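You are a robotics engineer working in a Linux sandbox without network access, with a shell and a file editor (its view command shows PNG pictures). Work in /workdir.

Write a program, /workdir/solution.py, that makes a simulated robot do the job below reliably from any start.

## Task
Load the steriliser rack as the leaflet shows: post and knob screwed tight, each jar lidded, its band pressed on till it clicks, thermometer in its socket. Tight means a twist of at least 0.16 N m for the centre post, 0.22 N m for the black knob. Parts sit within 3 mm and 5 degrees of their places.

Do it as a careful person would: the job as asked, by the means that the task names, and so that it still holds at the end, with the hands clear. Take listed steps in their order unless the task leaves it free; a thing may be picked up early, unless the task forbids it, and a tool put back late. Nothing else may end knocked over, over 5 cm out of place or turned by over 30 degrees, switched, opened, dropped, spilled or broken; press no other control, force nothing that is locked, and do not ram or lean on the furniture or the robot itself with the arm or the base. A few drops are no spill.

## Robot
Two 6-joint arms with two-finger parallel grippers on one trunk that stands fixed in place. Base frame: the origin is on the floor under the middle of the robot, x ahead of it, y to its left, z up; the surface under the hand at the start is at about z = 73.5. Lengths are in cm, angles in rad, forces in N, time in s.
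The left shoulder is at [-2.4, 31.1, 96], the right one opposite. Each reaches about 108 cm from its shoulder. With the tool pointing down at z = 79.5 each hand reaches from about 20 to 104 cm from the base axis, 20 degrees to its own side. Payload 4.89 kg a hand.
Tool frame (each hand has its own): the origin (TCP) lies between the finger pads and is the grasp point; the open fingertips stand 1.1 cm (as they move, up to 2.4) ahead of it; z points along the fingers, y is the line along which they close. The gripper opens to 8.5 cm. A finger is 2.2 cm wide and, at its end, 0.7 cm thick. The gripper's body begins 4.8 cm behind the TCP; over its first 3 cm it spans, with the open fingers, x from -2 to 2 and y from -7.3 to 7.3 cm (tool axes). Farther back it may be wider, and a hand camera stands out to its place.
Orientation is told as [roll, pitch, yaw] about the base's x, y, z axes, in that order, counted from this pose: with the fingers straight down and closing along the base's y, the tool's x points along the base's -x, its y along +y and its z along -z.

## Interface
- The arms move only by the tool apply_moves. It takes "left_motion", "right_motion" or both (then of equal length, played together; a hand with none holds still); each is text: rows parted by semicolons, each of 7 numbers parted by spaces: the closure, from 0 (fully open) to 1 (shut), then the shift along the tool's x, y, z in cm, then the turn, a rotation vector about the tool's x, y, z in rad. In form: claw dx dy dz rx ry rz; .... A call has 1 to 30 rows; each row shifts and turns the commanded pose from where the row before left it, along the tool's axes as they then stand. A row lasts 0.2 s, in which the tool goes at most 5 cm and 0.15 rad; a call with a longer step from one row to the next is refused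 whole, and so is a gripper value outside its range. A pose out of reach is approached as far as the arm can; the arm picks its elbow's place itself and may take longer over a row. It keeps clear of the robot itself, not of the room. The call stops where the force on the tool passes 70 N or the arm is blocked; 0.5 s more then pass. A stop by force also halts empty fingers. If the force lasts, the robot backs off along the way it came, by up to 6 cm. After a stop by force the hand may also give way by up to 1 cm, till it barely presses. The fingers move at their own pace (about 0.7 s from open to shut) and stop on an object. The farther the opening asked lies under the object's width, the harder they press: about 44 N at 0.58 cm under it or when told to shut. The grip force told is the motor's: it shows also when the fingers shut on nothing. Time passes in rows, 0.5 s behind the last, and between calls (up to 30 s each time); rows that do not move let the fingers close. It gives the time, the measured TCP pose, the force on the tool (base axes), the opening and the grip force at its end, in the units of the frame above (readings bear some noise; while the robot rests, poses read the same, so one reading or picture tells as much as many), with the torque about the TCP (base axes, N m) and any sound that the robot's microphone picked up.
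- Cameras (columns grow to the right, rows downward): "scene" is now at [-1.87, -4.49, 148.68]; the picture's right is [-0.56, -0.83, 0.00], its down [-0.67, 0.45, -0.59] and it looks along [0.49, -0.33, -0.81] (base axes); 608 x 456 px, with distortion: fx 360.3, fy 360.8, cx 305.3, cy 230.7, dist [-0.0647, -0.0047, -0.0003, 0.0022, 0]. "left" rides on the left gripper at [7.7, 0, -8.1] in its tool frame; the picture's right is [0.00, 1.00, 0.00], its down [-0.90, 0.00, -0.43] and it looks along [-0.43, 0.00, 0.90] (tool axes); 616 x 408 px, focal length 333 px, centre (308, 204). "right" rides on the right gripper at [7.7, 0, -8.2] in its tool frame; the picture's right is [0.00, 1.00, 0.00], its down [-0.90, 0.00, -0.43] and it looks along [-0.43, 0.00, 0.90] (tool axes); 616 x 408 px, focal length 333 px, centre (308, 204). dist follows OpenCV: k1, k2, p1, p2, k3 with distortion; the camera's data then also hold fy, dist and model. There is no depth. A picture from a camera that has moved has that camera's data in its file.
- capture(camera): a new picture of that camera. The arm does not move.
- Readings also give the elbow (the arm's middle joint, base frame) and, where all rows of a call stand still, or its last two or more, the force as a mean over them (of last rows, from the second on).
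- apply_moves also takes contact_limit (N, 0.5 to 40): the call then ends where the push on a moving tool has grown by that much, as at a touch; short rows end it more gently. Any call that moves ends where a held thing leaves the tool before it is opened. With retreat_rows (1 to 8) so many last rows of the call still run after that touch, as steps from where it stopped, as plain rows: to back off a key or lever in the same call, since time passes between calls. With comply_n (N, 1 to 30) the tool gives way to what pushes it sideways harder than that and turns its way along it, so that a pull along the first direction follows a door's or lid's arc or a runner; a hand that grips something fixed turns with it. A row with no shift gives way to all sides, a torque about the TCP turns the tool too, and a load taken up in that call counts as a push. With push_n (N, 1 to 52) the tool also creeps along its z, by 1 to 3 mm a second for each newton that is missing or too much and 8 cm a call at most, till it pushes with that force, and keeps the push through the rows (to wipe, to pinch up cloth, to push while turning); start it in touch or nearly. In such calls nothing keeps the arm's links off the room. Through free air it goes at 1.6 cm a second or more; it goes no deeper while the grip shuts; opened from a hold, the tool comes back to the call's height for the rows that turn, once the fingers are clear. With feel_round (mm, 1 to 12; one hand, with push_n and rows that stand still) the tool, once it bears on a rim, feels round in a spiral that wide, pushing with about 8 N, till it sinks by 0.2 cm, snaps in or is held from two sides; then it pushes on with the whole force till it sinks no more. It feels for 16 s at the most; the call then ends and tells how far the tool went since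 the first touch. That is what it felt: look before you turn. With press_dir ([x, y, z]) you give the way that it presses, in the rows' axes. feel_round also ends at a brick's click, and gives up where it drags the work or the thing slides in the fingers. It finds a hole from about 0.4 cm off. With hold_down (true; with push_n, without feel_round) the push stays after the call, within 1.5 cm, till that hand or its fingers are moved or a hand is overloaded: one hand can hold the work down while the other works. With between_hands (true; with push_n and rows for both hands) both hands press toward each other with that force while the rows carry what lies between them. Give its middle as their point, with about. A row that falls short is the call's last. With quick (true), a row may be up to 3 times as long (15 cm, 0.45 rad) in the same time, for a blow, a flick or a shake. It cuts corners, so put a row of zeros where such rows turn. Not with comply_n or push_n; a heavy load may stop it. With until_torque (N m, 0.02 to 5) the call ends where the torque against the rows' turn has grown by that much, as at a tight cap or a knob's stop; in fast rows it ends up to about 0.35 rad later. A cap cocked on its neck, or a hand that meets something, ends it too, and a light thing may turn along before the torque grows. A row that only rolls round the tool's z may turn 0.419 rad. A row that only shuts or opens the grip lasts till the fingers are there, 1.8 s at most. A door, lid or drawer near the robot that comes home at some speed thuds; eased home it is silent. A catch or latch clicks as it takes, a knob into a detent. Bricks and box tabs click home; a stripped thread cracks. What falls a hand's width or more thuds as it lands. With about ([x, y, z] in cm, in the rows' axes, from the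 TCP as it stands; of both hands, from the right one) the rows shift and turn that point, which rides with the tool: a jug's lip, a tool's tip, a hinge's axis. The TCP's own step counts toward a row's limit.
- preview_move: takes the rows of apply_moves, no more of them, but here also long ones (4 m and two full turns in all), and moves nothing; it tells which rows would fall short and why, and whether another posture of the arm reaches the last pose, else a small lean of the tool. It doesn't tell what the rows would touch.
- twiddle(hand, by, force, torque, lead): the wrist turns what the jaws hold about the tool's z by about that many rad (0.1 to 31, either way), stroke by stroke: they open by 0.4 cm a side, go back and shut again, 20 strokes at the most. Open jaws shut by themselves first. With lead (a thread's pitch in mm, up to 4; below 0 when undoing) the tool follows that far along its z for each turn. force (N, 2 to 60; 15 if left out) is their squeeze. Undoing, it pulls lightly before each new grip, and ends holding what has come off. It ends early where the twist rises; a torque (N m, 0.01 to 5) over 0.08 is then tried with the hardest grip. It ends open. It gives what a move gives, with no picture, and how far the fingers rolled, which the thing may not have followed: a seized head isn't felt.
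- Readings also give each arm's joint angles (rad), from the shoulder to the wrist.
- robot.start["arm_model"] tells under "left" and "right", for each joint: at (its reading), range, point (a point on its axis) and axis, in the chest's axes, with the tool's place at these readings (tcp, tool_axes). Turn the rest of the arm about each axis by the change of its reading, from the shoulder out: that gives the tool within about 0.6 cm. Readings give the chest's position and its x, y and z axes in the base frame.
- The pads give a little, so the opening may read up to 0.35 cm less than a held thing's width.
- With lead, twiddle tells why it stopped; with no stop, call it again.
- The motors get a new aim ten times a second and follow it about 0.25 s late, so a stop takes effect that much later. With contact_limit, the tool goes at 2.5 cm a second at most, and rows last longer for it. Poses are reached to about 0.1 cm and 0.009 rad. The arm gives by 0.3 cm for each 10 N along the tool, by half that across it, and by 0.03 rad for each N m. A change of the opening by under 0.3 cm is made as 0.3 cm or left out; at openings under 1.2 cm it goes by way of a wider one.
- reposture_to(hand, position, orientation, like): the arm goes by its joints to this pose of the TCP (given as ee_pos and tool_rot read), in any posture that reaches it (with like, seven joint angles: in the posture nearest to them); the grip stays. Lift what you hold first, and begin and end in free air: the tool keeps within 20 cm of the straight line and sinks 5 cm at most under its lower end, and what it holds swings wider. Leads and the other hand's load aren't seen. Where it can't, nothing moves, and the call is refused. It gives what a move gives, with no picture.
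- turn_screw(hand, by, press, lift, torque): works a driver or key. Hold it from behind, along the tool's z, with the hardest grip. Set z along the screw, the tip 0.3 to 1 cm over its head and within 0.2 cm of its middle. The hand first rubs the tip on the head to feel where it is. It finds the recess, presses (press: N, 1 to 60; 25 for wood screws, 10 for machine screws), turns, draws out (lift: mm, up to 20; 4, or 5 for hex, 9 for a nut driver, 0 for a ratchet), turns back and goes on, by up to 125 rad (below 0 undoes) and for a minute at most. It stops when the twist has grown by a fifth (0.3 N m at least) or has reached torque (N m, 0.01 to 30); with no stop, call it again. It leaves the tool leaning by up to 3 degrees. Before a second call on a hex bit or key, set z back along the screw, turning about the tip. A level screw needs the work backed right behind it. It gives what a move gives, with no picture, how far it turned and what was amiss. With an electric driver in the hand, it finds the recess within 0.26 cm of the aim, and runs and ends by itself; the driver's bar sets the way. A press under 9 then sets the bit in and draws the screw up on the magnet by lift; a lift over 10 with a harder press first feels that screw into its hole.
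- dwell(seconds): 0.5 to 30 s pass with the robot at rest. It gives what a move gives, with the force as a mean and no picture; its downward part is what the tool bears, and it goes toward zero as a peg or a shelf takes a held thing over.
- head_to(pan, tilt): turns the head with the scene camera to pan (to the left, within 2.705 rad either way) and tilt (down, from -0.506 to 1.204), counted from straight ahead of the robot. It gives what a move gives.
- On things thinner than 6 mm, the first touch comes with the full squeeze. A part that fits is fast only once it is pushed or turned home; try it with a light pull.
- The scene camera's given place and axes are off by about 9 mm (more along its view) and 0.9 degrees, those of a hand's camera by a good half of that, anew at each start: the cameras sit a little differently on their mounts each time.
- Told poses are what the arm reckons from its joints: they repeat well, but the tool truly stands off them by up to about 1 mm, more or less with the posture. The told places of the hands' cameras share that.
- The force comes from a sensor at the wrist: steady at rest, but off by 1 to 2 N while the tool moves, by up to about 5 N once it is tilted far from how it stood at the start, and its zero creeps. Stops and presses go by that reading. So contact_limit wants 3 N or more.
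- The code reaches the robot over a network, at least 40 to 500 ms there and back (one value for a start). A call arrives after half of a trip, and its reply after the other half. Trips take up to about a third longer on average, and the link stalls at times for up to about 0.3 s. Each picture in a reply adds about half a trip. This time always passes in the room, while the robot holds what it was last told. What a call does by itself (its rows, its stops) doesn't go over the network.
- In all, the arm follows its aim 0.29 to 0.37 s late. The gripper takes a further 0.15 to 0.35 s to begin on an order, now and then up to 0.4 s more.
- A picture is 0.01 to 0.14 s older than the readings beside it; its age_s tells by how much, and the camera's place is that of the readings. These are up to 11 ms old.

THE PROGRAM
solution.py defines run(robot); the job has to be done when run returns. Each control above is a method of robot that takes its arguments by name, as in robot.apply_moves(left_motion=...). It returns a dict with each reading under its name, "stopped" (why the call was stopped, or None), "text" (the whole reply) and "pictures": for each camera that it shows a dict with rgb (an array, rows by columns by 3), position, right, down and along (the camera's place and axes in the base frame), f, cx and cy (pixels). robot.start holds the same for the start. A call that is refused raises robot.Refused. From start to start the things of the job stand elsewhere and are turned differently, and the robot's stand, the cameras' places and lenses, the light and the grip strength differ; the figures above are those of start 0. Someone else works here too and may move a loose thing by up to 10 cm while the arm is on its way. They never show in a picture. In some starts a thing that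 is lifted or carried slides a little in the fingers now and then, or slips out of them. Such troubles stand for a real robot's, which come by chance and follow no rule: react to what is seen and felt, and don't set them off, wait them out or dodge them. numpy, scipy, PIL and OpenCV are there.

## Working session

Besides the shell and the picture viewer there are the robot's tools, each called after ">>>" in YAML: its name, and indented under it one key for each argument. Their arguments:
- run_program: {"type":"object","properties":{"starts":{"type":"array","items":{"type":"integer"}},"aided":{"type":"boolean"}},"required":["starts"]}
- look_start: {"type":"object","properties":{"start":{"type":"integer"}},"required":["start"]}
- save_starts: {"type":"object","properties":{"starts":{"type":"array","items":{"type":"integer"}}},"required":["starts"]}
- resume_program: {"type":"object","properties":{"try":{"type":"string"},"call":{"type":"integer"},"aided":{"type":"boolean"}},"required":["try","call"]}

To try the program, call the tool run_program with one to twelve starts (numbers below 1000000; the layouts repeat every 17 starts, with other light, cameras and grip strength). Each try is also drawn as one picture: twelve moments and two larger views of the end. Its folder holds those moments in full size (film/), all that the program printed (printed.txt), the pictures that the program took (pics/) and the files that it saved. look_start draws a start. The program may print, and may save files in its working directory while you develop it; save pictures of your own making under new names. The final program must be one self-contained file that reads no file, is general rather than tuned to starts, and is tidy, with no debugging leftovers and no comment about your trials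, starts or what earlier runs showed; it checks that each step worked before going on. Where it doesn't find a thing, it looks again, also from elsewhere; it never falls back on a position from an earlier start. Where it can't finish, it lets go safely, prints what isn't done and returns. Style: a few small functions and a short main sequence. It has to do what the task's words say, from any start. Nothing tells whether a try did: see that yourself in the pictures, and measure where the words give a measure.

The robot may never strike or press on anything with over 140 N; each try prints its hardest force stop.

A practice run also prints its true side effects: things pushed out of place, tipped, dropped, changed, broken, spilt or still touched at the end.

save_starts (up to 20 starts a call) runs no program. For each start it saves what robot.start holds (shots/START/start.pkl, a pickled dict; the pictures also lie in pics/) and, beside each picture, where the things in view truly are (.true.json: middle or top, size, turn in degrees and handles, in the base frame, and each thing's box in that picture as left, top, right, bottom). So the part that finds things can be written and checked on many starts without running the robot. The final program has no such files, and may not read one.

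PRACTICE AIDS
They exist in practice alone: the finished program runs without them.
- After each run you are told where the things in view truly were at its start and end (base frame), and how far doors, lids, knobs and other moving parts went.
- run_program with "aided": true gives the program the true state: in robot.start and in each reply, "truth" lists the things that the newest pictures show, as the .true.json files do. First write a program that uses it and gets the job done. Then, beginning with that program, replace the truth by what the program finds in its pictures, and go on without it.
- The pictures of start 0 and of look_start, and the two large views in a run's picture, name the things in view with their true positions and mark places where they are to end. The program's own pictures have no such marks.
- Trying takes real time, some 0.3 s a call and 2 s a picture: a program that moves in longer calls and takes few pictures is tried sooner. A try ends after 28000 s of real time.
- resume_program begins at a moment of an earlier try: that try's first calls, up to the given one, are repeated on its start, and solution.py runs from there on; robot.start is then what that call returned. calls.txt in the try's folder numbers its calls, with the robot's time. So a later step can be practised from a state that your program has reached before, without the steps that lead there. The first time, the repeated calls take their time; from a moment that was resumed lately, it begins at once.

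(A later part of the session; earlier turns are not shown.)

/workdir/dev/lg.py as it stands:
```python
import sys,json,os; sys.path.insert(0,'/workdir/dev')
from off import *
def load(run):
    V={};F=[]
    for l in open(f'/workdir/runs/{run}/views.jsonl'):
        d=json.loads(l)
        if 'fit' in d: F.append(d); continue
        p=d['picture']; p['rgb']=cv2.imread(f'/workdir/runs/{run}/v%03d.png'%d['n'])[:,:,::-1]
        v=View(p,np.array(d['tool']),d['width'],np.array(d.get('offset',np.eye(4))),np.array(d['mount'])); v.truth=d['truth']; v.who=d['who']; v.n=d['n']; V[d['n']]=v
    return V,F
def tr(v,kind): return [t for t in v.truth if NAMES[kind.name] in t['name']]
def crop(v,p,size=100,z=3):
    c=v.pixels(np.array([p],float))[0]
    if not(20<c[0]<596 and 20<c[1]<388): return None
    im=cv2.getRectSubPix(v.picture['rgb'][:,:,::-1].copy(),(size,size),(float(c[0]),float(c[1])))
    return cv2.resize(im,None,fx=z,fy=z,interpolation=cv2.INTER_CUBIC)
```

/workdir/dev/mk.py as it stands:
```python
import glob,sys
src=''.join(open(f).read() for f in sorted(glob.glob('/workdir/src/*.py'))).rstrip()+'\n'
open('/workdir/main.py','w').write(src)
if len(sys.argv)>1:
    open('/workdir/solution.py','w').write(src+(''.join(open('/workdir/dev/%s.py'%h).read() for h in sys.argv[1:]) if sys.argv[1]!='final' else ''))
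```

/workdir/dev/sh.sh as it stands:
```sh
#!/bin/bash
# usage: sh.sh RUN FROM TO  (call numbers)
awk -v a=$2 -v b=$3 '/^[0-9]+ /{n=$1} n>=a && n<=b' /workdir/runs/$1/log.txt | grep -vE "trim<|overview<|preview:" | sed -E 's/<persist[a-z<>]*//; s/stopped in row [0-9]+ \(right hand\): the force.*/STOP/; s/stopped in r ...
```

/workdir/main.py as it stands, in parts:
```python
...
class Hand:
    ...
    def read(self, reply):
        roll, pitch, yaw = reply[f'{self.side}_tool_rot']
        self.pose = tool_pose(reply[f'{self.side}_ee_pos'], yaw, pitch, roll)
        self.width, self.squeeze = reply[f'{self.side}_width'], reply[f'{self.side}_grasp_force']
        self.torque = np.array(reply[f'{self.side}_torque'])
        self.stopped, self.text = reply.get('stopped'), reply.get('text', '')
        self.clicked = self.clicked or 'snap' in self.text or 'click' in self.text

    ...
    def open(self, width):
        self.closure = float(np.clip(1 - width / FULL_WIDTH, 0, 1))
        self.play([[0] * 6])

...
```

>>> run_program:
  starts: [65,67,51,54,55,56,63,66,57,52,61,59]
  aided: true

```text
start 65: the program ran to its end; ended at 1526 s after 607 calls; force stops 0; side effects: none; picture: runs/023_start65/film.png
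truly, at the start (base frame, cm): steriliser rack middle [53.6, -46.0, 76.3], turned -90.0 degrees; jar of cherries middle [35.3, -51.1, 77.2], turned -116.0 degrees; jar of cherries middle [34.0, -12.1, 77.2], turned -113.0 degrees; jar of cherries middle [34.8, -40.3, 77.2], turned 72.0 degrees; jar of cherries middle [49.0, 6.6, 77.2], turned 78.0 degrees; jar of cherries middle [56.3, -28.5, 77.2], turned 15.0 degrees; glass lid middle [36.3, -62.3, 75.0], turned -72.0 degrees; glass lid middle [41.3, -70.4, 75.0], turned -111.0 degrees; glass lid middle [44.5, -83.6, 75.0], turned 104.0 degrees; glass lid middle [63.7, -91.5, 75.0], turned -94.0 degrees; glass lid middle [54.4, -94.5, 75.0], turned -65.0 degrees; blue hold-down star middle [55.0, -10.3, 74.8], turned -176.0 degrees; dial thermometer middle [58.6, -63.7, 74.6], turned 168.0 degrees; centre post middle [63.4, -69.6, 80.9], turned -87.0 degrees; brass band middle [49.9, -62.0, 74.3], turned -138.0 degrees; brass band middle [53.7, -71.6, 74.3], turned -82.0 degrees
truly, at the end (base frame, cm): steriliser rack middle [53.6, -45.9, 76.3], turned -90.0 degrees; jar of cherries middle [48.3, -41.9, 78.4], turned -72.0 degrees; jar of cherries middle [55.7, -39.6, 78.4], turned 132.0 degrees; jar of cherries middle [55.7, -52.2, 78.4], turned 30.0 degrees; jar of cherries middle [60.2, -45.9, 78.4], turned 2.0 degrees; jar of cherries middle [48.3, -49.8, 78.4], turned -113.0 degrees; glass lid middle [55.7, -52.3, 83.0], turned -53.0 degrees; glass lid middle [48.3, -49.8, 83.0], turned -67.0 degrees; glass lid middle [60.2, -45.8, 83.0], turned 141.0 degrees; glass lid middle [55.8, -39.5, 83.0], turned -22.0 degrees; glass lid middle [48.4, -41.9, 83.0], turned -29.0 degrees; blue hold-down star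 middle [53.1, -46.3, 84.5], turned 125.0 degrees; dial thermometer middle [44.4, -45.7, 81.4], turned -52.0 degrees; centre post middle [53.6, -45.9, 80.9], turned -66.0 degrees; brass band middle [55.7, -52.2, 82.4], turned 29.0 degrees; brass band middle [48.3, -49.8, 82.4], turned 34.0 degrees
lid: it slipped
The rack is loaded.
calls 607 real 1958 s

start 67: the program ran to its end; ended at 1409 s after 567 calls; force stops 0; side effects: none; picture: runs/023_start67/film.png
truly, at the start (base frame, cm): steriliser rack middle [53.6, -51.0, 76.3], turned -90.0 degrees; jar of cherries middle [45.1, -32.1, 77.2], turned -94.0 degrees; jar of cherries middle [36.1, -28.2, 77.2], turned -19.0 degrees; jar of cherries middle [31.4, -43.0, 77.2], turned -113.0 degrees; jar of cherries middle [41.0, -1.8, 77.2], turned -96.0 degrees; jar of cherries middle [55.2, -28.8, 77.2], turned -61.0 degrees; glass lid middle [36.9, -53.9, 75.0], turned -149.0 degrees; glass lid middle [48.7, -96.4, 75.0], turned -105.0 degrees; glass lid middle [44.0, -69.6, 75.0], turned -11.0 degrees; glass lid middle [61.5, -94.4, 75.0], turned 111.0 degrees; glass lid middle [50.5, -105.7, 75.0], turned 55.0 degrees; blue hold-down star middle [55.2, -11.5, 74.8], turned 87.0 degrees; dial thermometer middle [60.1, -97.0, 75.4], turned -1.0 degrees; centre post middle [63.7, -75.7, 80.9], turned -82.0 degrees; brass band middle [54.0, -67.3, 74.3], turned -48.0 degrees; brass band middle [53.9, -76.2, 74.3], turned -90.0 degrees
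truly, at the end (base frame, cm): steriliser rack middle [53.7, -51.0, 76.3], turned -90.0 degrees; jar of cherries middle [48.4, -47.1, 78.4], turned -86.0 degrees; jar of cherries middle [55.8, -44.7, 78.4], turned -101.0 degrees; jar of cherries middle [55.8, -57.3, 78.4], turned -143.0 degrees; jar of cherries middle [48.4, -54.9, 78.4], turned 129.0 degrees; jar of cherries middle [60.3, -50.9, 78.4], turned -99.0 degrees; glass lid middle [55.8, -57.2, 83.0], turned -134.0 degrees; glass lid middle [48.5, -54.9, 83.0], turned -53.0 degrees; glass lid middle [60.4, -50.9, 83.0], turned 18.0 degrees; glass lid middle [55.8, -44.6, 83.0], turned -165.0 degrees; blue hold-down star middle [53.2, -50.6, 84.5], turned 54.0 degrees; dial thermometer middle [44.4, -51.0, 81.4], turned 166.0 degrees; centre post middle [53.7, -51.0, 80.9], turned -57.0 degrees; brass band middle [48.4, -54.9, 82.4], turned -78.0 degrees; brass band middle [55.8, -57.3, 82.4], turned -104.0 degrees; brass band middle [60.3, -50.9, 82.4], turned 36.0 degrees
The rack is loaded.
calls 567 real 1802 s

start 51: the program ran to its end; ended at 1291 s after 570 calls; force stops 0; side effects: none; picture: runs/023_start51/film.png
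truly, at the start (base frame, cm): steriliser rack middle [54.6, -42.6, 76.3], turned -89.0 degrees; jar of cherries middle [46.4, -18.5, 77.2], turned -171.0 degrees; jar of cherries middle [53.1, 9.4, 77.2], turned -92.0 degrees; jar of cherries middle [39.6, 1.1, 77.2], turned 177.0 degrees; jar of cherries middle [31.0, -7.3, 77.2], turned -101.0 degrees; jar of cherries middle [57.4, -23.2, 77.2], turned -19.0 degrees; glass lid middle [46.0, -73.7, 75.0], turned 56.0 degrees; glass lid middle [37.4, -52.7, 75.0], turned 122.0 degrees; glass lid middle [56.1, -58.2, 75.0], turned 55.0 degrees; glass lid middle [34.9, -75.8, 75.0], turned 149.0 degrees; glass lid middle [49.6, -85.8, 75.0], turned 4.0 degrees; blue hold-down star middle [60.7, -7.5, 74.8], turned 95.0 degrees; dial thermometer middle [36.5, -63.8, 74.6], turned -97.0 degrees; centre post middle [62.2, -65.8, 80.9], turned -90.0 degrees; brass band middle [31.6, -35.2, 74.3], turned -106.0 degrees; brass band middle [54.5, -70.6, 74.3], turned -101.0 degrees
truly, at the end (base frame, cm): steriliser rack middle [54.7, -42.6, 76.3], turned -89.0 degrees; jar of cherries middle [49.4, -46.5, 78.4], turned 78.0 degrees; jar of cherries middle [56.7, -36.3, 78.4], turned 150.0 degrees; jar of cherries middle [61.4, -42.5, 78.4], turned 102.0 degrees; jar of cherries middle [49.4, -38.8, 78.4], turned -137.0 degrees; jar of cherries middle [56.9, -48.9, 78.4], turned -94.0 degrees; glass lid middle [56.8, -36.2, 83.0], turned 137.0 degrees; glass lid middle [56.8, -48.9, 83.0], turned 94.0 degrees; glass lid middle [61.4, -42.5, 83.0], turned -159.0 degrees; glass lid middle [49.5, -46.6, 83.0], turned 58.0 degrees; blue hold-down star middle [54.2, -42.2, 84.5], turned 55.0 degrees; dial thermometer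 middle [45.3, -42.7, 81.4], turned -32.0 degrees; centre post middle [54.7, -42.6, 80.9], turned -60.0 degrees; brass band middle [56.9, -48.9, 82.4], turned -165.0 degrees; brass band middle [49.4, -46.5, 82.4], turned -33.0 degrees; brass band middle [61.4, -42.5, 82.4], turned -77.0 degrees
The rack is loaded.
calls 570 real 1668 s

start 54: the program ran to its end; ended at 1387 s after 612 calls; force stops 0; side effects: none; picture: runs/023_start54/film.png
truly, at the start (base frame, cm): steriliser rack middle [55.2, -39.5, 76.3], turned -90.0 degrees; jar of cherries middle [35.8, -46.3, 77.2], turned -13.0 degrees; jar of cherries middle [45.9, -13.1, 77.2], turned -113.0 degrees; jar of cherries middle [38.5, -28.2, 77.2], turned 180.0 degrees; jar of cherries middle [32.5, -19.5, 77.2], turned 107.0 degrees; jar of cherries middle [56.5, -23.5, 77.2], turned -94.0 degrees; glass lid middle [36.7, -71.5, 75.0], turned -173.0 degrees; glass lid middle [55.7, -90.0, 75.0], turned -112.0 degrees; glass lid middle [64.5, -56.6, 75.0], turned 9.0 degrees; glass lid middle [39.0, -57.6, 75.0], turned -143.0 degrees; glass lid middle [24.5, -77.8, 75.0], turned -143.0 degrees; blue hold-down star middle [60.0, -7.1, 74.8], turned -54.0 degrees; dial thermometer middle [46.9, -81.2, 74.6], turned -131.0 degrees; centre post middle [62.7, -65.6, 80.9], turned -88.0 degrees; brass band middle [56.6, -56.3, 74.3], turned -100.0 degrees; brass band middle [65.6, -88.8, 74.3], turned 70.0 degrees
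truly, at the end (base frame, cm): steriliser rack middle [55.2, -39.4, 76.3], turned -90.0 degrees; jar of cherries middle [61.9, -39.4, 78.4], turned -13.0 degrees; jar of cherries middle [49.9, -43.2, 78.4], turned 157.0 degrees; jar of cherries middle [57.4, -33.2, 78.4], turned 97.0 degrees; jar of cherries middle [50.0, -35.5, 78.4], turned 91.0 degrees; jar of cherries middle [57.3, -45.7, 78.4], turned 144.0 degrees; glass lid middle [50.0, -35.4, 83.0], turned -122.0 degrees; glass lid middle [50.0, -43.2, 83.0], turned -68.0 degrees; glass lid middle [57.2, -45.7, 83.0], turned -39.0 degrees; glass lid middle [57.4, -33.1, 83.0], turned -77.0 degrees; glass lid middle [61.9, -39.4, 83.0], turned -74.0 degrees; blue hold-down star middle [55.9, -39.4, 84.5], turned -90.0 degrees; dial thermometer middle [45.9, -39.5, 81.4], turned 107.0 degrees; centre post middle [55.2, -39.4, 80.9], turned -61.0 degrees; brass band middle [57.3, -45.7, 82.4], turned -117.0 degrees; brass band middle [57.4, -33.2, 82.4], turned -178.0 degrees
jar: it is not where it was
star: it slipped
The rack is loaded.
calls 612 real 1797 s

start 55: the program ran to its end; ended at 1643 s after 678 calls; force stops 0; side effects: none; picture: runs/023_start55/film.png
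truly, at the start (base frame, cm): steriliser rack middle [53.6, -41.0, 76.3], turned -90.0 degrees; jar of cherries middle [31.3, -25.4, 77.2], turned 80.0 degrees; jar of cherries middle [46.1, -15.1, 77.2], turned -110.0 degrees; jar of cherries middle [25.8, -3.4, 77.2], turned 158.0 degrees; jar of cherries middle [39.0, 7.4, 77.2], turned 73.0 degrees; jar of cherries middle [49.8, -23.9, 77.2], turned -83.0 degrees; glass lid middle [34.7, -65.7, 75.0], turned -103.0 degrees; glass lid middle [63.9, -60.5, 75.0], turned -89.0 degrees; glass lid middle [25.5, -88.6, 75.0], turned -80.0 degrees; glass lid middle [45.6, -69.9, 75.0], turned 125.0 degrees; glass lid middle [39.0, -90.9, 75.0], turned -164.0 degrees; blue hold-down star middle [60.0, -7.1, 74.8], turned -54.0 degrees; dial thermometer middle [52.2, -65.3, 74.6], turned -167.0 degrees; centre post middle [62.4, -68.3, 80.9], turned -83.0 degrees; brass band middle [37.3, -45.4, 74.3], turned 173.0 degrees; brass band middle [31.4, -75.8, 74.3], turned 176.0 degrees
truly, at the end (base frame, cm): steriliser rack middle [53.6, -41.0, 76.3], turned -90.0 degrees; jar of cherries middle [55.8, -34.7, 78.4], turned -9.0 degrees; jar of cherries middle [55.7, -47.2, 78.4], turned 162.0 degrees; jar of cherries middle [60.3, -40.9, 78.4], turned 74.0 degrees; jar of cherries middle [48.4, -37.1, 78.4], turned 29.0 degrees; jar of cherries middle [48.4, -44.8, 78.4], turned -158.0 degrees; glass lid middle [55.8, -34.7, 83.0], turned -14.0 degrees; glass lid middle [55.7, -47.1, 83.0], turned -152.0 degrees; glass lid middle [60.3, -40.9, 83.0], turned -11.0 degrees; glass lid middle [48.4, -44.9, 83.0], turned 170.0 degrees; glass lid middle [48.4, -37.1, 83.0], turned -104.0 degrees; blue hold-down star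 middle [54.2, -40.9, 84.5], turned -90.0 degrees; dial thermometer middle [44.3, -41.0, 81.4], turned -8.0 degrees; centre post middle [53.6, -41.0, 80.9], turned -56.0 degrees; brass band middle [48.4, -44.8, 82.4], turned -135.0 degrees; brass band middle [48.4, -37.1, 82.4], turned -139.0 degrees
jar: it slipped
lid: it slipped
The rack is loaded.
calls 678 real 2032 s

start 56: the program ran to its end; ended at 1427 s after 625 calls; force stops 0; side effects: none; picture: runs/023_start56/film.png
truly, at the start (base frame, cm): steriliser rack middle [51.7, -46.8, 76.3], turned 3.0 degrees; jar of cherries middle [49.1, -30.6, 77.2], turned -75.0 degrees; jar of cherries middle [39.5, -17.8, 77.2], turned -175.0 degrees; jar of cherries middle [70.0, -32.8, 77.2], turned 179.0 degrees; jar of cherries middle [29.8, -0.8, 77.2], turned 125.0 degrees; jar of cherries middle [59.8, -30.5, 77.2], turned -90.0 degrees; glass lid middle [49.5, -83.2, 75.0], turned 114.0 degrees; glass lid middle [59.0, -98.5, 75.0], turned 146.0 degrees; glass lid middle [70.0, -93.5, 75.0], turned -164.0 degrees; glass lid middle [49.4, -91.1, 75.0], turned 18.0 degrees; glass lid middle [29.4, -82.6, 75.0], turned 143.0 degrees; blue hold-down star middle [61.0, -10.8, 74.8], turned -57.0 degrees; dial thermometer middle [66.4, -79.9, 75.1], turned 75.0 degrees; centre post middle [67.2, -70.8, 80.9], turned -90.0 degrees; brass band middle [32.2, -69.5, 74.3], turned 27.0 degrees; brass band middle [62.1, -62.5, 74.3], turned -98.0 degrees
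truly, at the end (base frame, cm): steriliser rack middle [51.7, -46.8, 76.3], turned 2.0 degrees; jar of cherries middle [57.9, -44.6, 78.4], turned -12.0 degrees; jar of cherries middle [45.4, -45.0, 78.4], turned 172.0 degrees; jar of cherries middle [55.8, -52.0, 78.4], turned -177.0 degrees; jar of cherries middle [51.3, -40.2, 78.4], turned 7.0 degrees; jar of cherries middle [48.1, -52.3, 78.4], turned -177.0 degrees; glass lid middle [48.2, -52.3, 83.0], turned -175.0 degrees; glass lid middle [55.9, -52.1, 83.0], turned 174.0 degrees; glass lid middle [57.9, -44.6, 83.0], turned -138.0 degrees; glass lid middle [51.3, -40.2, 83.0], turned 34.0 degrees; glass lid middle [45.4, -45.0, 83.0], turned -165.0 degrees; blue hold-down star middle [52.2, -46.6, 84.5], turned -70.0 degrees; dial thermometer middle [52.0, -55.9, 81.4], turned 7.0 degrees; centre post middle [51.7, -46.8, 80.9], turned -63.0 degrees; brass band middle [51.3, -40.2, 82.4], turned 7.0 degrees; brass band middle [55.8, -52.0, 82.4], turned -124.0 degrees
lid: the fingers missed it
The rack is loaded.
calls 625 real 1782 s

start 63: the program ran to its end; ended at 1500 s after 619 calls; force stops 0; side effects: none; picture: runs/023_start63/film.png
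truly, at the start (base frame, cm): steriliser rack middle [55.7, -40.2, 76.3], turned -89.0 degrees; jar of cherries middle [46.1, -24.0, 77.2], turned -78.0 degrees; jar of cherries middle [40.7, -15.0, 77.2], turned -157.0 degrees; jar of cherries middle [40.4, -5.0, 77.2], turned -120.0 degrees; jar of cherries middle [39.4, 8.9, 77.2], turned -147.0 degrees; jar of cherries middle [60.7, -23.9, 77.2], turned -111.0 degrees; glass lid middle [38.1, -29.2, 75.0], turned 100.0 degrees; glass lid middle [35.6, -41.9, 75.0], turned 163.0 degrees; glass lid middle [48.0, -77.0, 75.0], turned 71.0 degrees; glass lid middle [55.6, -85.2, 75.0], turned 72.0 degrees; blue hold-down star middle [58.4, -4.2, 74.8], turned -62.0 degrees; dial thermometer middle [65.4, -70.9, 75.3], turned -91.0 degrees; centre post middle [61.2, -66.9, 80.9], turned -75.0 degrees; brass band middle [42.6, -60.6, 74.3], turned -73.0 degrees; brass band middle [53.5, -57.8, 74.3], turned 12.0 degrees; brass band middle [63.2, 13.0, 74.3], turned 141.0 degrees
truly, at the end (base frame, cm): steriliser rack middle [55.7, -40.1, 76.3], turned -89.0 degrees; jar of cherries middle [50.4, -44.2, 78.4], turned -167.0 degrees; jar of cherries middle [57.9, -46.4, 78.4], turned 107.0 degrees; jar of cherries middle [50.2, -36.3, 78.4], turned -164.0 degrees; jar of cherries middle [62.3, -40.0, 78.4], turned 132.0 degrees; jar of cherries middle [57.6, -33.9, 78.4], turned 160.0 degrees; glass lid middle [50.2, -36.2, 83.0], turned 94.0 degrees; glass lid middle [57.9, -46.4, 83.0], turned 165.0 degrees; glass lid middle [50.3, -44.3, 83.0], turned 118.0 degrees; glass lid middle [57.6, -33.9, 83.0], turned 157.0 degrees; glass lid middle [62.2, -40.0, 83.0], turned -176.0 degrees; blue hold-down star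 middle [55.9, -40.7, 84.5], turned -161.0 degrees; dial thermometer middle [46.3, -40.3, 81.4], turned 54.0 degrees; centre post middle [55.7, -40.1, 80.9], turned -49.0 degrees; brass band middle [62.3, -40.0, 82.4], turned -29.0 degrees; brass band middle [57.9, -46.4, 82.4], turned -9.0 degrees
The rack is loaded.
calls 619 real 1855 s

start 66: the program ran to its end; ended at 1268 s after 619 calls; force stops 0; side effects: none; picture: runs/023_start66/film.png
truly, at the start (base frame, cm): steriliser rack middle [57.3, -40.5, 76.3], turned -82.0 degrees; jar of cherries middle [36.8, -54.5, 77.2], turned 178.0 degrees; jar of cherries middle [41.1, -22.6, 77.2], turned -112.0 degrees; jar of cherries middle [66.6, 10.6, 77.2], turned 106.0 degrees; jar of cherries middle [57.6, 15.5, 77.2], turned 81.0 degrees; jar of cherries middle [32.2, -3.6, 77.2], turned -158.0 degrees; glass lid middle [61.5, -58.5, 75.0], turned -10.0 degrees; glass lid middle [26.5, -56.1, 75.0], turned -176.0 degrees; glass lid middle [64.3, -87.2, 75.0], turned -151.0 degrees; glass lid middle [46.9, -77.8, 75.0], turned 87.0 degrees; glass lid middle [49.2, -85.1, 75.0], turned 99.0 degrees; blue hold-down star middle [58.4, -7.5, 74.8], turned -52.0 degrees; dial thermometer middle [66.5, -69.1, 75.3], turned -46.0 degrees; centre post middle [62.0, -66.8, 80.9], turned -92.0 degrees; brass band middle [51.7, -59.1, 74.3], turned -97.0 degrees; brass band middle [50.1, -94.9, 74.3], turned 59.0 degrees
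truly, at the end (base frame, cm): steriliser rack middle [57.3, -40.5, 76.3], turned -82.0 degrees; jar of cherries middle [60.3, -46.4, 78.4], turned 104.0 degrees; jar of cherries middle [58.6, -33.9, 78.4], turned 165.0 degrees; jar of cherries middle [51.6, -37.3, 78.4], turned 91.0 degrees; jar of cherries middle [52.7, -45.1, 78.4], turned -45.0 degrees; jar of cherries middle [64.0, -39.6, 78.4], turned 135.0 degrees; glass lid middle [64.0, -39.6, 83.0], turned 13.0 degrees; glass lid middle [60.3, -46.4, 83.0], turned -123.0 degrees; glass lid middle [52.8, -45.0, 83.0], turned -107.0 degrees; glass lid middle [51.7, -37.3, 83.0], turned 125.0 degrees; glass lid middle [58.6, -33.9, 83.0], turned -171.0 degrees; blue hold-down star middle [58.0, -40.4, 84.5], turned -82.0 degrees; dial thermometer middle [48.1, -41.6, 81.4], turned -70.0 degrees; centre post middle [57.3, -40.5, 80.9], turned -65.0 degrees; brass band middle [60.3, -46.4, 82.4], turned -127.0 degrees; brass band middle [64.0, -39.6, 82.4], turned 126.0 degrees
jar: it is not where it was
The rack is loaded.
calls 619 real 1682 s

start 57: the program ran to its end; ended at 1211 s after 567 calls; force stops 0; side effects: none; picture: runs/023_start57/film.png
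truly, at the start (base frame, cm): steriliser rack middle [58.6, -46.0, 76.3], turned -90.0 degrees; jar of cherries middle [41.9, -33.6, 77.2], turned -147.0 degrees; jar of cherries middle [43.0, -23.7, 77.2], turned -52.0 degrees; jar of cherries middle [47.5, -10.7, 77.2], turned 157.0 degrees; jar of cherries middle [36.8, -2.5, 77.2], turned 36.0 degrees; jar of cherries middle [67.4, -28.8, 77.2], turned 12.0 degrees; glass lid middle [51.3, -93.5, 75.0], turned -178.0 degrees; glass lid middle [50.9, -82.9, 75.0], turned -80.0 degrees; glass lid middle [58.7, -85.8, 75.0], turned 90.0 degrees; glass lid middle [53.0, -101.1, 75.0], turned -79.0 degrees; glass lid middle [30.4, -92.3, 75.0], turned -4.0 degrees; blue hold-down star middle [64.7, -12.1, 74.8], turned -52.0 degrees; dial thermometer middle [44.6, -58.5, 74.6], turned -31.0 degrees; centre post middle [69.3, -72.3, 80.9], turned -89.0 degrees; brass band middle [46.2, -74.4, 74.3], turned 108.0 degrees; brass band middle [64.1, -62.4, 74.3], turned 62.0 degrees
truly, at the end (base frame, cm): steriliser rack middle [58.6, -45.9, 76.3], turned -91.0 degrees; jar of cherries middle [60.6, -52.2, 78.4], turned 146.0 degrees; jar of cherries middle [53.3, -49.8, 78.4], turned 179.0 degrees; jar of cherries middle [60.8, -39.7, 78.4], turned 52.0 degrees; jar of cherries middle [53.3, -42.1, 78.4], turned -7.0 degrees; jar of cherries middle [65.3, -45.9, 78.4], turned -27.0 degrees; glass lid middle [65.3, -45.9, 83.0], turned -135.0 degrees; glass lid middle [53.3, -49.7, 83.0], turned -39.0 degrees; glass lid middle [53.4, -42.0, 83.0], turned 124.0 degrees; glass lid middle [60.8, -39.6, 83.0], turned 11.0 degrees; glass lid middle [60.6, -52.2, 83.0], turned 42.0 degrees; blue hold-down star middle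 [59.3, -46.0, 84.5], turned -90.0 degrees; dial thermometer middle [49.3, -45.8, 81.4], turned -12.0 degrees; centre post middle [58.6, -45.9, 80.9], turned -63.0 degrees; brass band middle [53.3, -49.8, 82.4], turned -162.0 degrees; brass band middle [60.6, -52.2, 82.4], turned -138.0 degrees
The rack is loaded.
calls 567 real 1645 s

start 52: the program ran to its end; ended at 578 s after 282 calls; force stops 0; side effects: none; picture: runs/023_start52/film.png
truly, at the start (base frame, cm): steriliser rack middle [67.9, -44.9, 76.3], turned 178.0 degrees; jar of cherries middle [52.1, -29.5, 77.2], turned -171.0 degrees; jar of cherries middle [40.6, -23.6, 77.2], turned 53.0 degrees; jar of cherries middle [52.6, -13.1, 77.2], turned -36.0 degrees; jar of cherries middle [42.7, -9.0, 77.2], turned -50.0 degrees; jar of cherries middle [65.2, -29.0, 77.2], turned -98.0 degrees; glass lid middle [72.4, -93.2, 75.0], turned -95.0 degrees; glass lid middle [64.2, -79.9, 75.0], turned -39.0 degrees; glass lid middle [43.0, -93.0, 75.0], turned 127.0 degrees; glass lid middle [43.0, -76.9, 75.0], turned 24.0 degrees; glass lid middle [52.9, -82.4, 75.0], turned 2.0 degrees; blue hold-down star middle [70.0, -12.1, 74.8], turned -54.0 degrees; dial thermometer middle [56.5, -74.1, 74.6], turned 57.0 degrees; centre post middle [74.3, -70.2, 80.9], turned -87.0 degrees; brass band middle [37.1, -56.1, 74.3], turned -165.0 degrees; brass band middle [62.4, -61.1, 74.3], turned 96.0 degrees
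truly, at the end (base frame, cm): steriliser rack middle [67.9, -44.9, 76.3], turned 178.0 degrees; jar of cherries middle [52.1, -29.5, 77.2], turned -171.0 degrees; jar of cherries middle [40.6, -23.6, 77.2], turned 53.0 degrees; jar of cherries middle [52.6, -13.1, 77.2], turned -36.0 degrees; jar of cherries middle [42.7, -9.0, 77.2], turned -50.0 degrees; jar of cherries middle [65.2, -29.0, 77.2], turned -98.0 degrees; glass lid middle [72.4, -93.2, 75.0], turned -95.0 degrees; glass lid middle [64.2, -79.9, 75.0], turned -39.0 degrees; glass lid middle [43.0, -93.0, 75.0], turned 127.0 degrees; glass lid middle [52.9, -82.4, 75.0], turned 2.0 degrees; blue hold-down star middle [70.0, -12.1, 74.8], turned -54.0 degrees; dial thermometer middle [56.5, -74.1, 74.6], turned 57.0 degrees; centre post middle [67.1, -37.8, 77.5], turned 118.0 degrees; brass band middle [62.4, -61.1, 74.3], turned 96.0 degrees; brass band middle [49.0, -39.1, 74.3], turned 177.0 degrees; brass band middle [58.5, -91.6, 74.3], turned -138.0 degrees
post: it slipped
post: it is not to be seen
post: it is not to be seen
post: it is not where it was
post: it is not to be seen
post: it is not where it was
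post: it is not where it was
post: it is not to be seen
Not done: the post is not in its place.
calls 282 real 817 s

start 61: the program ran to its end; ended at 1400 s after 623 calls; force stops 0; side effects: none; picture: runs/023_start61/film.png
truly, at the start (base frame, cm): steriliser rack middle [64.8, -46.5, 76.3], turned -88.0 degrees; jar of cherries middle [36.7, -30.2, 77.2], turned 153.0 degrees; jar of cherries middle [46.6, -36.9, 77.2], turned -6.0 degrees; jar of cherries middle [46.7, -23.1, 77.2], turned -49.0 degrees; jar of cherries middle [44.2, -7.1, 77.2], turned -97.0 degrees; jar of cherries middle [72.3, -30.0, 77.2], turned 38.0 degrees; glass lid middle [58.0, -67.4, 75.0], turned -165.0 degrees; glass lid middle [43.4, -45.5, 75.0], turned 95.0 degrees; glass lid middle [61.8, -86.1, 75.0], turned -168.0 degrees; glass lid middle [55.0, -100.0, 75.0], turned 59.0 degrees; glass lid middle [63.3, -93.5, 75.0], turned -170.0 degrees; blue hold-down star middle [66.2, -12.6, 74.8], turned -45.0 degrees; dial thermometer middle [77.1, -69.9, 75.3], turned -44.0 degrees; centre post middle [73.1, -69.5, 80.9], turned -84.0 degrees; brass band middle [72.3, -61.8, 74.3], turned 90.0 degrees; brass band middle [34.8, -79.5, 74.3], turned 124.0 degrees
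truly, at the end (base frame, cm): steriliser rack middle [64.7, -46.5, 76.3], turned -89.0 degrees; jar of cherries middle [59.6, -50.4, 78.4], turned 56.0 degrees; jar of cherries middle [66.9, -52.8, 78.4], turned -64.0 degrees; jar of cherries middle [71.3, -46.4, 78.4], turned -91.0 degrees; jar of cherries middle [59.4, -42.8, 78.4], turned -126.0 degrees; jar of cherries middle [66.7, -40.2, 78.4], turned -44.0 degrees; glass lid middle [59.4, -42.8, 83.0], turned -142.0 degrees; glass lid middle [67.0, -52.8, 83.0], turned 89.0 degrees; glass lid middle [59.6, -50.5, 83.0], turned -118.0 degrees; glass lid middle [71.4, -46.4, 83.0], turned 106.0 degrees; glass lid middle [66.7, -40.2, 83.0], turned -87.0 degrees; blue hold-down star middle [65.4, -46.5, 84.5], turned -89.0 degrees; dial thermometer middle [55.4, -46.6, 81.4], turned -140.0 degrees; centre post middle [64.7, -46.5, 80.9], turned -66.0 degrees; brass band middle [66.9, -52.8, 82.4], turned 136.0 degrees; brass band middle [71.3, -46.4, 82.4], turned -161.0 degrees
band: the fingers missed it
The rack is loaded.
calls 623 real 1760 s

start 59: the program ran to its end; ended at 1248 s after 595 calls; force stops 0; side effects: none; picture: runs/023_start59/film.png
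truly, at the start (base frame, cm): steriliser rack middle [53.6, -41.0, 76.3], turned -90.0 degrees; jar of cherries middle [36.6, -21.8, 77.2], turned -106.0 degrees; jar of cherries middle [45.8, -4.0, 77.2], turned -145.0 degrees; jar of cherries middle [51.7, -24.0, 77.2], turned -143.0 degrees; jar of cherries middle [45.9, 6.6, 77.2], turned -31.0 degrees; jar of cherries middle [63.5, -21.9, 77.2], turned 31.0 degrees; glass lid middle [33.9, -36.7, 75.0], turned -8.0 degrees; glass lid middle [28.2, -58.5, 75.0], turned -160.0 degrees; glass lid middle [42.4, -96.0, 75.0], turned -152.0 degrees; glass lid middle [66.2, -56.1, 75.0], turned -87.0 degrees; glass lid middle [47.7, -74.1, 75.0], turned 163.0 degrees; blue hold-down star middle [60.7, -5.6, 74.8], turned -93.0 degrees; dial thermometer middle [63.8, -79.6, 74.6], turned 1.0 degrees; centre post middle [65.3, -65.3, 80.9], turned -118.0 degrees; brass band middle [48.8, -58.1, 74.3], turned -94.0 degrees; brass band middle [65.2, -94.4, 74.3], turned 91.0 degrees
truly, at the end (base frame, cm): steriliser rack middle [53.6, -41.0, 76.3], turned -90.0 degrees; jar of cherries middle [55.6, -34.8, 78.4], turned 157.0 degrees; jar of cherries middle [48.3, -44.9, 78.4], turned 88.0 degrees; jar of cherries middle [55.6, -47.4, 78.4], turned 173.0 degrees; jar of cherries middle [48.2, -37.1, 78.4], turned -68.0 degrees; jar of cherries middle [60.2, -41.1, 78.4], turned -14.0 degrees; glass lid middle [55.7, -47.4, 83.0], turned -24.0 degrees; glass lid middle [48.3, -44.9, 83.0], turned -92.0 degrees; glass lid middle [55.6, -34.8, 83.0], turned -54.0 degrees; glass lid middle [48.1, -37.1, 83.0], turned -88.0 degrees; glass lid middle [60.2, -41.0, 83.0], turned -160.0 degrees; blue hold-down star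 middle [53.8, -41.6, 84.5], turned -162.0 degrees; dial thermometer middle [44.2, -40.9, 81.4], turned -58.0 degrees; centre post middle [53.6, -41.0, 80.9], turned -93.0 degrees; brass band middle [55.6, -47.4, 82.4], turned -109.0 degrees; brass band middle [60.2, -41.1, 82.4], turned 146.0 degrees
The rack is loaded.
calls 595 real 1658 s
```

```bash
cd /workdir; dev/sh.sh 023_start52 44 64 200; grep -E "^   parts" runs/023_start52/log.txt | grep -oE "post[^ ]* [^ ]*"; python - <<'E'
import sys; sys.path.insert(0,'/workdir/dev')
from lg import *
V,F=load('023_start52')
ims=[]
for n,v in V.items():
    if 55<n<130:
        c=crop(v,(67.5,-41,76),170,2)
        if c is not None: ims.append(c); print(n,end=' ')
ims=ims[:8]
cv2.imwrite('/workdir/tmp/m.png',np.vstack([np.hstack(ims[:4]),np.hstack(ims[4:8])]) if len(ims)==8 else np.hstack(ims))
print([t for t in V[max(V)].truth if 'post' in t['name']])
E
```

```text
46 open<take<fetch<screw  [75.22 -70.14 104.80] [-0.01 0.44 -0.00] F [-1 1 -1] w 3.91 0
47 move<take<fetch<screw  [74.33 -70.03 92.03] [0.00 0.01 -0.53] F [-1 0 -0] w 3.91 0
48 feel<take<fetch<screw cl8 [74.23 -70.22 89.51] [0.00 -0.01 -0.52] F [-0 -0 0] w 3.91 0
   fit post <genexpr><measure<<genexpr><relocate<tak v49 [74.29 -70.17 74.70] moved [-0.00 -0.01 0.00] score 0.34 err [-0.01 0.03 0.00] tilt 0
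53 feel<take<fetch<screw cl8 [74.39 -70.06 82.45] [0.00 -0.00 -0.52] F [-0 -0 0] w 3.91 0
57 open<take<fetch<screw  [74.27 -70.09 82.46] [0.00 -0.00 -0.52] F [0 -0 0] w 2.59 38
58 take<fetch<screw  [74.23 -70.05 86.43] [0.00 -0.00 -0.52] F [0 -0 -2] w 2.59 38
60 move<bring<set_in<fetch  [67.96 -44.76 97.15] [0.00 -0.00 -0.30] F [0 -0 0] w 1.92 0 heard: thud  the held thing left the tool; the commanded
61 holds<bring<set_in<fetch  [67.96 -44.78 97.15] [-0.00 -0.00 -0.30] F [-0 -0 0] w 1.92 0
!! MISHAP it slipped
62 holds<let_go  [67.96 -44.79 97.15] [-0.00 -0.00 -0.30] F [-0 0 0] w 1.92 0
63 open<release<let_go  [67.96 -44.79 97.15] [-0.00 -0.00 -0.30] F [0 -0 0] w 3.19 0
64 move<withdraw<let_go  [67.91 -44.80 102.94] [-0.00 -0.00 -0.30] F [-0 0 -0] w 3.19 0
post[74.3 -70.2]
post![73.4 -8.6]
post![74.0 -16.6]
post![73.4 -8.6]
post[73.8 -16.7]
67 80 84 92 95 99 103 117 120 124 127 [{'name': 'centre post', 'centre': [67.1, -37.8, 77.5], 'size': [2.6, 2.6, 12.4], 'yaw': 118.0, 'tilt': 76, 'foot_top_z': [74.3, 80.6]}]
```

View /workdir/tmp/m.png

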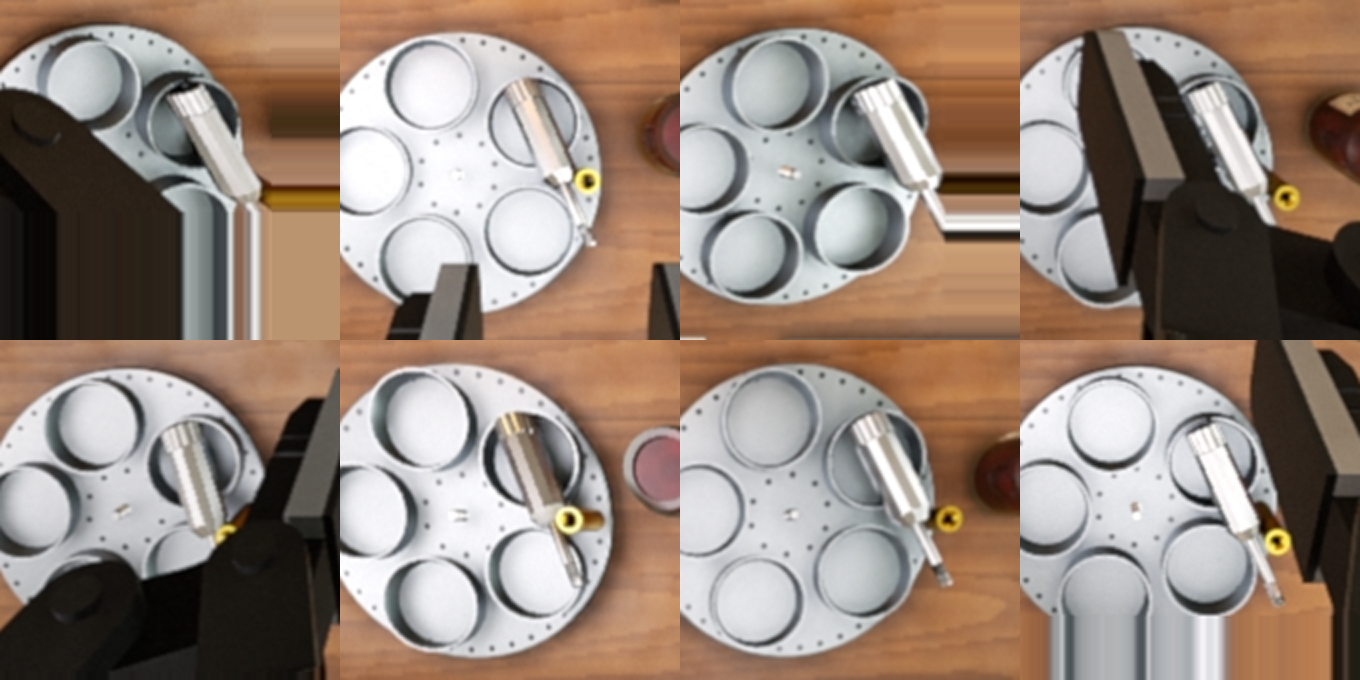

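```bash
cd /workdir && for r in runs/023_*; do grep -B5 "MISHAP it slipped" $r/log.txt | grep -E "^[0-9]+ " | grep -v "holds<" | tail -3 | sed -E 's/stopped in row ([0-9]+) \(right hand\):/row \1/' | cut -c1-150 | sed "s|^|${r#runs/} |"; done; grep -E "^(5[7-9]|60)[^0-9]" runs/023_start52/calls.txt | cut -c1-900; grep -E "^   parts" runs/023_start{65,55,54}/log.txt | grep -oE "^[^:]*:|[a-z]+![^ ]* [^ ]*" | tr '\n' ' '
```

```text
023_start52 57 open<take<fetch<screw  [74.27 -70.09 82.46] [0.00 -0.00 -0.52] F [0 -0 0] w 2.59 38 t107/225
023_start52 58 take<fetch<screw<persist  [74.23 -70.05 86.43] [0.00 -0.00 -0.52] F [0 -0 -2] w 2.59 38 t109/227
023_start52 60 move<bring<set_in<fetch  [67.96 -44.76 97.15] [0.00 -0.00 -0.30] F [0 -0 0] w 1.92 0 t112/231 heard: thud row 11 the held thing left the tool; the 
023_start54 469 open<take<fetch<put  [59.64 -7.44 76.59] [-0.00 -0.00 0.62] F [-1 0 0] w 2.58 38 t972/1142
023_start54 470 take<fetch<put<persist  [59.64 -7.45 80.61] [0.00 -0.00 0.62] F [-0 0 -1] w 2.58 37 t974/1144
023_start54 472 move<bring<set_in<fetch  [59.51 -7.48 92.55] [-0.00 -0.01 0.62] F [-1 0 0] w 1.75 0 t976/1146 row 4 the held thing left the tool; the commanded 
023_start55 331 feel<trim<take<fetch {'contact_limit': 8} [63.97 -60.54 77.58] [0.00 0.00 0.52] F [-0 -0 -0] w 3.04 0 t794/910
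023_start55 332 open<take<fetch<put  [63.97 -60.54 77.58] [0.00 0.00 0.52] F [-0 -0 -0] w 1.81 27 t796/911
023_start55 333 take<fetch<put<persist  [63.93 -60.50 81.54] [0.00 0.00 0.52] F [-0 0 -0] w 0.61 0 t798/913 row 4 the held thing left the tool; the commanded 
023_start65 257 feel<take<fetch<put {'contact_limit': 8} [36.42 -62.32 77.47] [0.00 0.00 -0.91] F [0 -0 -0] w 3.04 0 t650/781
023_start65 258 open<take<fetch<put  [36.43 -62.31 77.47] [0.00 0.00 -0.91] F [0 -0 0] w 1.76 38 t653/783
023_start65 259 take<fetch<put<persist  [36.41 -62.27 81.51] [0.00 0.00 -0.91] F [-0 -0 -0] w 0.32 0 t655/786 row 4 the held thing left the tool; the commanded 
57 107.1 s apply_moves
58 108.8 s apply_moves
59 109.1 s preview_move
60 112.2 s apply_moves
runs/023_start65/log.txt: runs/023_start65/log.txt: runs/023_start55/log.txt: runs/023_start55/log.txt: runs/023_start55/log.txt: runs/023_start54/log.txt: runs/023_start54/log.txt: runs/023_start54/log.txt: 
```

```bash
cd /workdir && python dev/mk.py && awk 'length>120{print FILENAME":"FNR": "length}' src/*.py | wc -l; awk 'length>120{print FILENAME":"FNR":"$0}' src/*.py; python - <<'E'
import ast,re
s=open('/workdir/main.py').read()
names=set(re.findall(r'^\s*(?:def|class) (\w+)',s,re.M))|set(re.findall(r'\b([A-Z][A-Z_]{2,})\b',s))
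print([n for n in names if len(re.findall(r'\b'+n+r'\b',s))<2])
t=ast.parse(s)
print([(f.name,f.end_lineno-f.lineno+1) for f in ast.walk(t) if isinstance(f,ast.FunctionDef) and f.end_lineno-f.lineno>16])
E
python -m pyflakes main.py 2>&1 | head
```

```text
25
src/b_models.py:68:POST = Kind('post', [rim(GREY, 1.27, 6.9, depth=0.4), rim(GREY, 0.42, 12.3, 12, depth=0.4), wall(GREY, 0.42, (11, 11.5, 12))],
src/b_models.py:70:JAR = Kind('jar', [rim(CHERRY, 2.15, 6.1, arc=(-1, -0.6)), rim(CHERRY, 1.95, 7.4, arc=(-0.1, 1))], [rod(2.9, 0, 5.8), rod(2.45, 6, 7.4)], 0.25, 5)
src/b_models.py:72:BAND = Kind('band', [rim(YELLOW, -1.76, 1.6, 48, depth=0.4), rim(YELLOW, 2.75, 1.41, 16, depth=0.4)], [rod(2.9, 0, 1.6)], 0.3, 5)
src/b_models.py:101:JAR_DOWN = fallen(JAR, [wall(FILLING, 2.55, (0.8, 2, 3, 4, 5)), wall(FILLING, 2.1, (6.1, 6.5)), lip(FILLING, 2.5, 0.4, -1),
src/b_models.py:104:BAND_OVER = fallen(BAND, [rim(BRASS, -1.76, 1.45, 48, depth=0.4), rim(BRASS, 2.85, 0, 24, depth=0.2)], 0.3, (1.6, np.pi))
src/c_vision.py:44:        self.lens = np.array([[picture['f'], 0, picture['cx'] - 0.5], [0, picture['f'], picture['cy'] - 0.5], [0, 0, 1]])
src/c_vision.py:57:        return {colour: np.where(hidden, np.float32('nan'), mask) for colour, mask in colour_masks(self.picture['rgb']).items()}
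src/c_vision.py:60:        return cv2.remap(self.masks[colour], self.pixels(points).astype(np.float32), None, cv2.INTER_LINEAR, borderValue=np.nan)
src/c_vision.py:115:                    a, b = (cv2.warpPerspective(view.masks[colour], np.c_[project[:, :2] * step, project @ [*point, 1]], size,
src/c_vision.py:116:                                                flags=cv2.INTER_LINEAR | cv2.WARP_INVERSE_MAP, borderValue=np.nan) for point in pair)
src/c_vision.py:125:    return [(frame((column * step, row * step, 0)) @ poses[turn[row, column]], score[row, column]) for row, column in peaks]
src/c_vision.py:152:    found = [np.reshape(list(hole_pixels(view, fit([view], RACK, rack, (0.7, 0.7, 0.4, 0, 0, 0.03))[0])), (-1, 5)) for view in views]
src/c_vision.py:159:        gaps = [view.pixels(carry(pose, holes[:, :3]), view.told @ mount) - holes[:, 3:] for view, holes in zip(views, found)]
src/d_hand.py:41:    return [tool_pose(start[:3, 3] + s * (goal - start)[:3, 3], np.interp(s, (0, 1), yaws), np.interp(s, (0, 1), pitches))
src/d_hand.py:68:            rows += [[*Rotation.from_rotvec(-spin * i / count).apply(change[:3, 3] / count), *spin / count] for i in range(count)]
src/d_hand.py:119:        return View(self.robot.capture(camera=self.side)['pictures'][self.side], self.pose, self.width, *self.corrections)
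src/e_scene.py:28:        return (x < self.front() + 3 and norm(middle - self.rack[:2, 3]) > 10.4 and (on_table or thing.kind not in FALLEN)
src/e_scene.py:119:        for dx, dy, yaw, pitch in [(-3, -9, -1.5, 0.1), (-6, 0, -1.4, 0.44), (0, 9, 0, 0), (0, -9, 0, 0.44), (-6, 0, 1.4, 0.44), (-3, 9, 1.5, 0.1)]:
src/e_scene.py:125:            close, views = ([View(view.picture, view.tool, view.width, *hand.corrections) for view in group] for group in (close, views))
src/f_plan.py:25:    return [tool_pose(spot, heading(thing.pose) + turn, pitch) @ frame((0, 0, grip.reach - fingertip(grip.width))) for turn in grip.turns]
src/f_plan.py:74:                options += [(cost + placing.get(pitch, 0) + 0.3 * rank, gap, tool, thing, grip) for cost, gap, tool in picks[:12:2] or picks]
src/g_carry.py:56:    expect(hand.move(*route(hand, scene, raised(planned, 7))) and hand.feel(raised(planned, 7), step=1), 'the way to it is not free')
src/g_carry.py:132:        expect(kind is THERMOMETER or find_rack([view], scene) and apart(rack, scene.rack) < 1, 'the rack is not where it was')
src/g_carry.py:183:    middles = np.array([(scene.front() - dx, scene.rack[1, 3] + dy) for dx in (22, 26, 30, 34, 38) for dy in range(-40, 41, 4)])
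src/g_carry.py:191:            if room[index] > np.ptp(body[:, :2], axis=0).max() / 2 + 1.5 and all(way and way[0][1] > 1 and first_in_reach(hand, scene, way) for way in best):
['run', 'MORPH_BLACKHAT', 'WARP_INVERSE_MAP', '__post_init__', 'MORPH_TOPHAT', 'TCP']
[('colour_masks', 24), ('scan', 24), ('calibrate', 18), ('first_survey', 19), ('take', 20), ('set_in', 19)]
python3.13: No module named pyflakes
```

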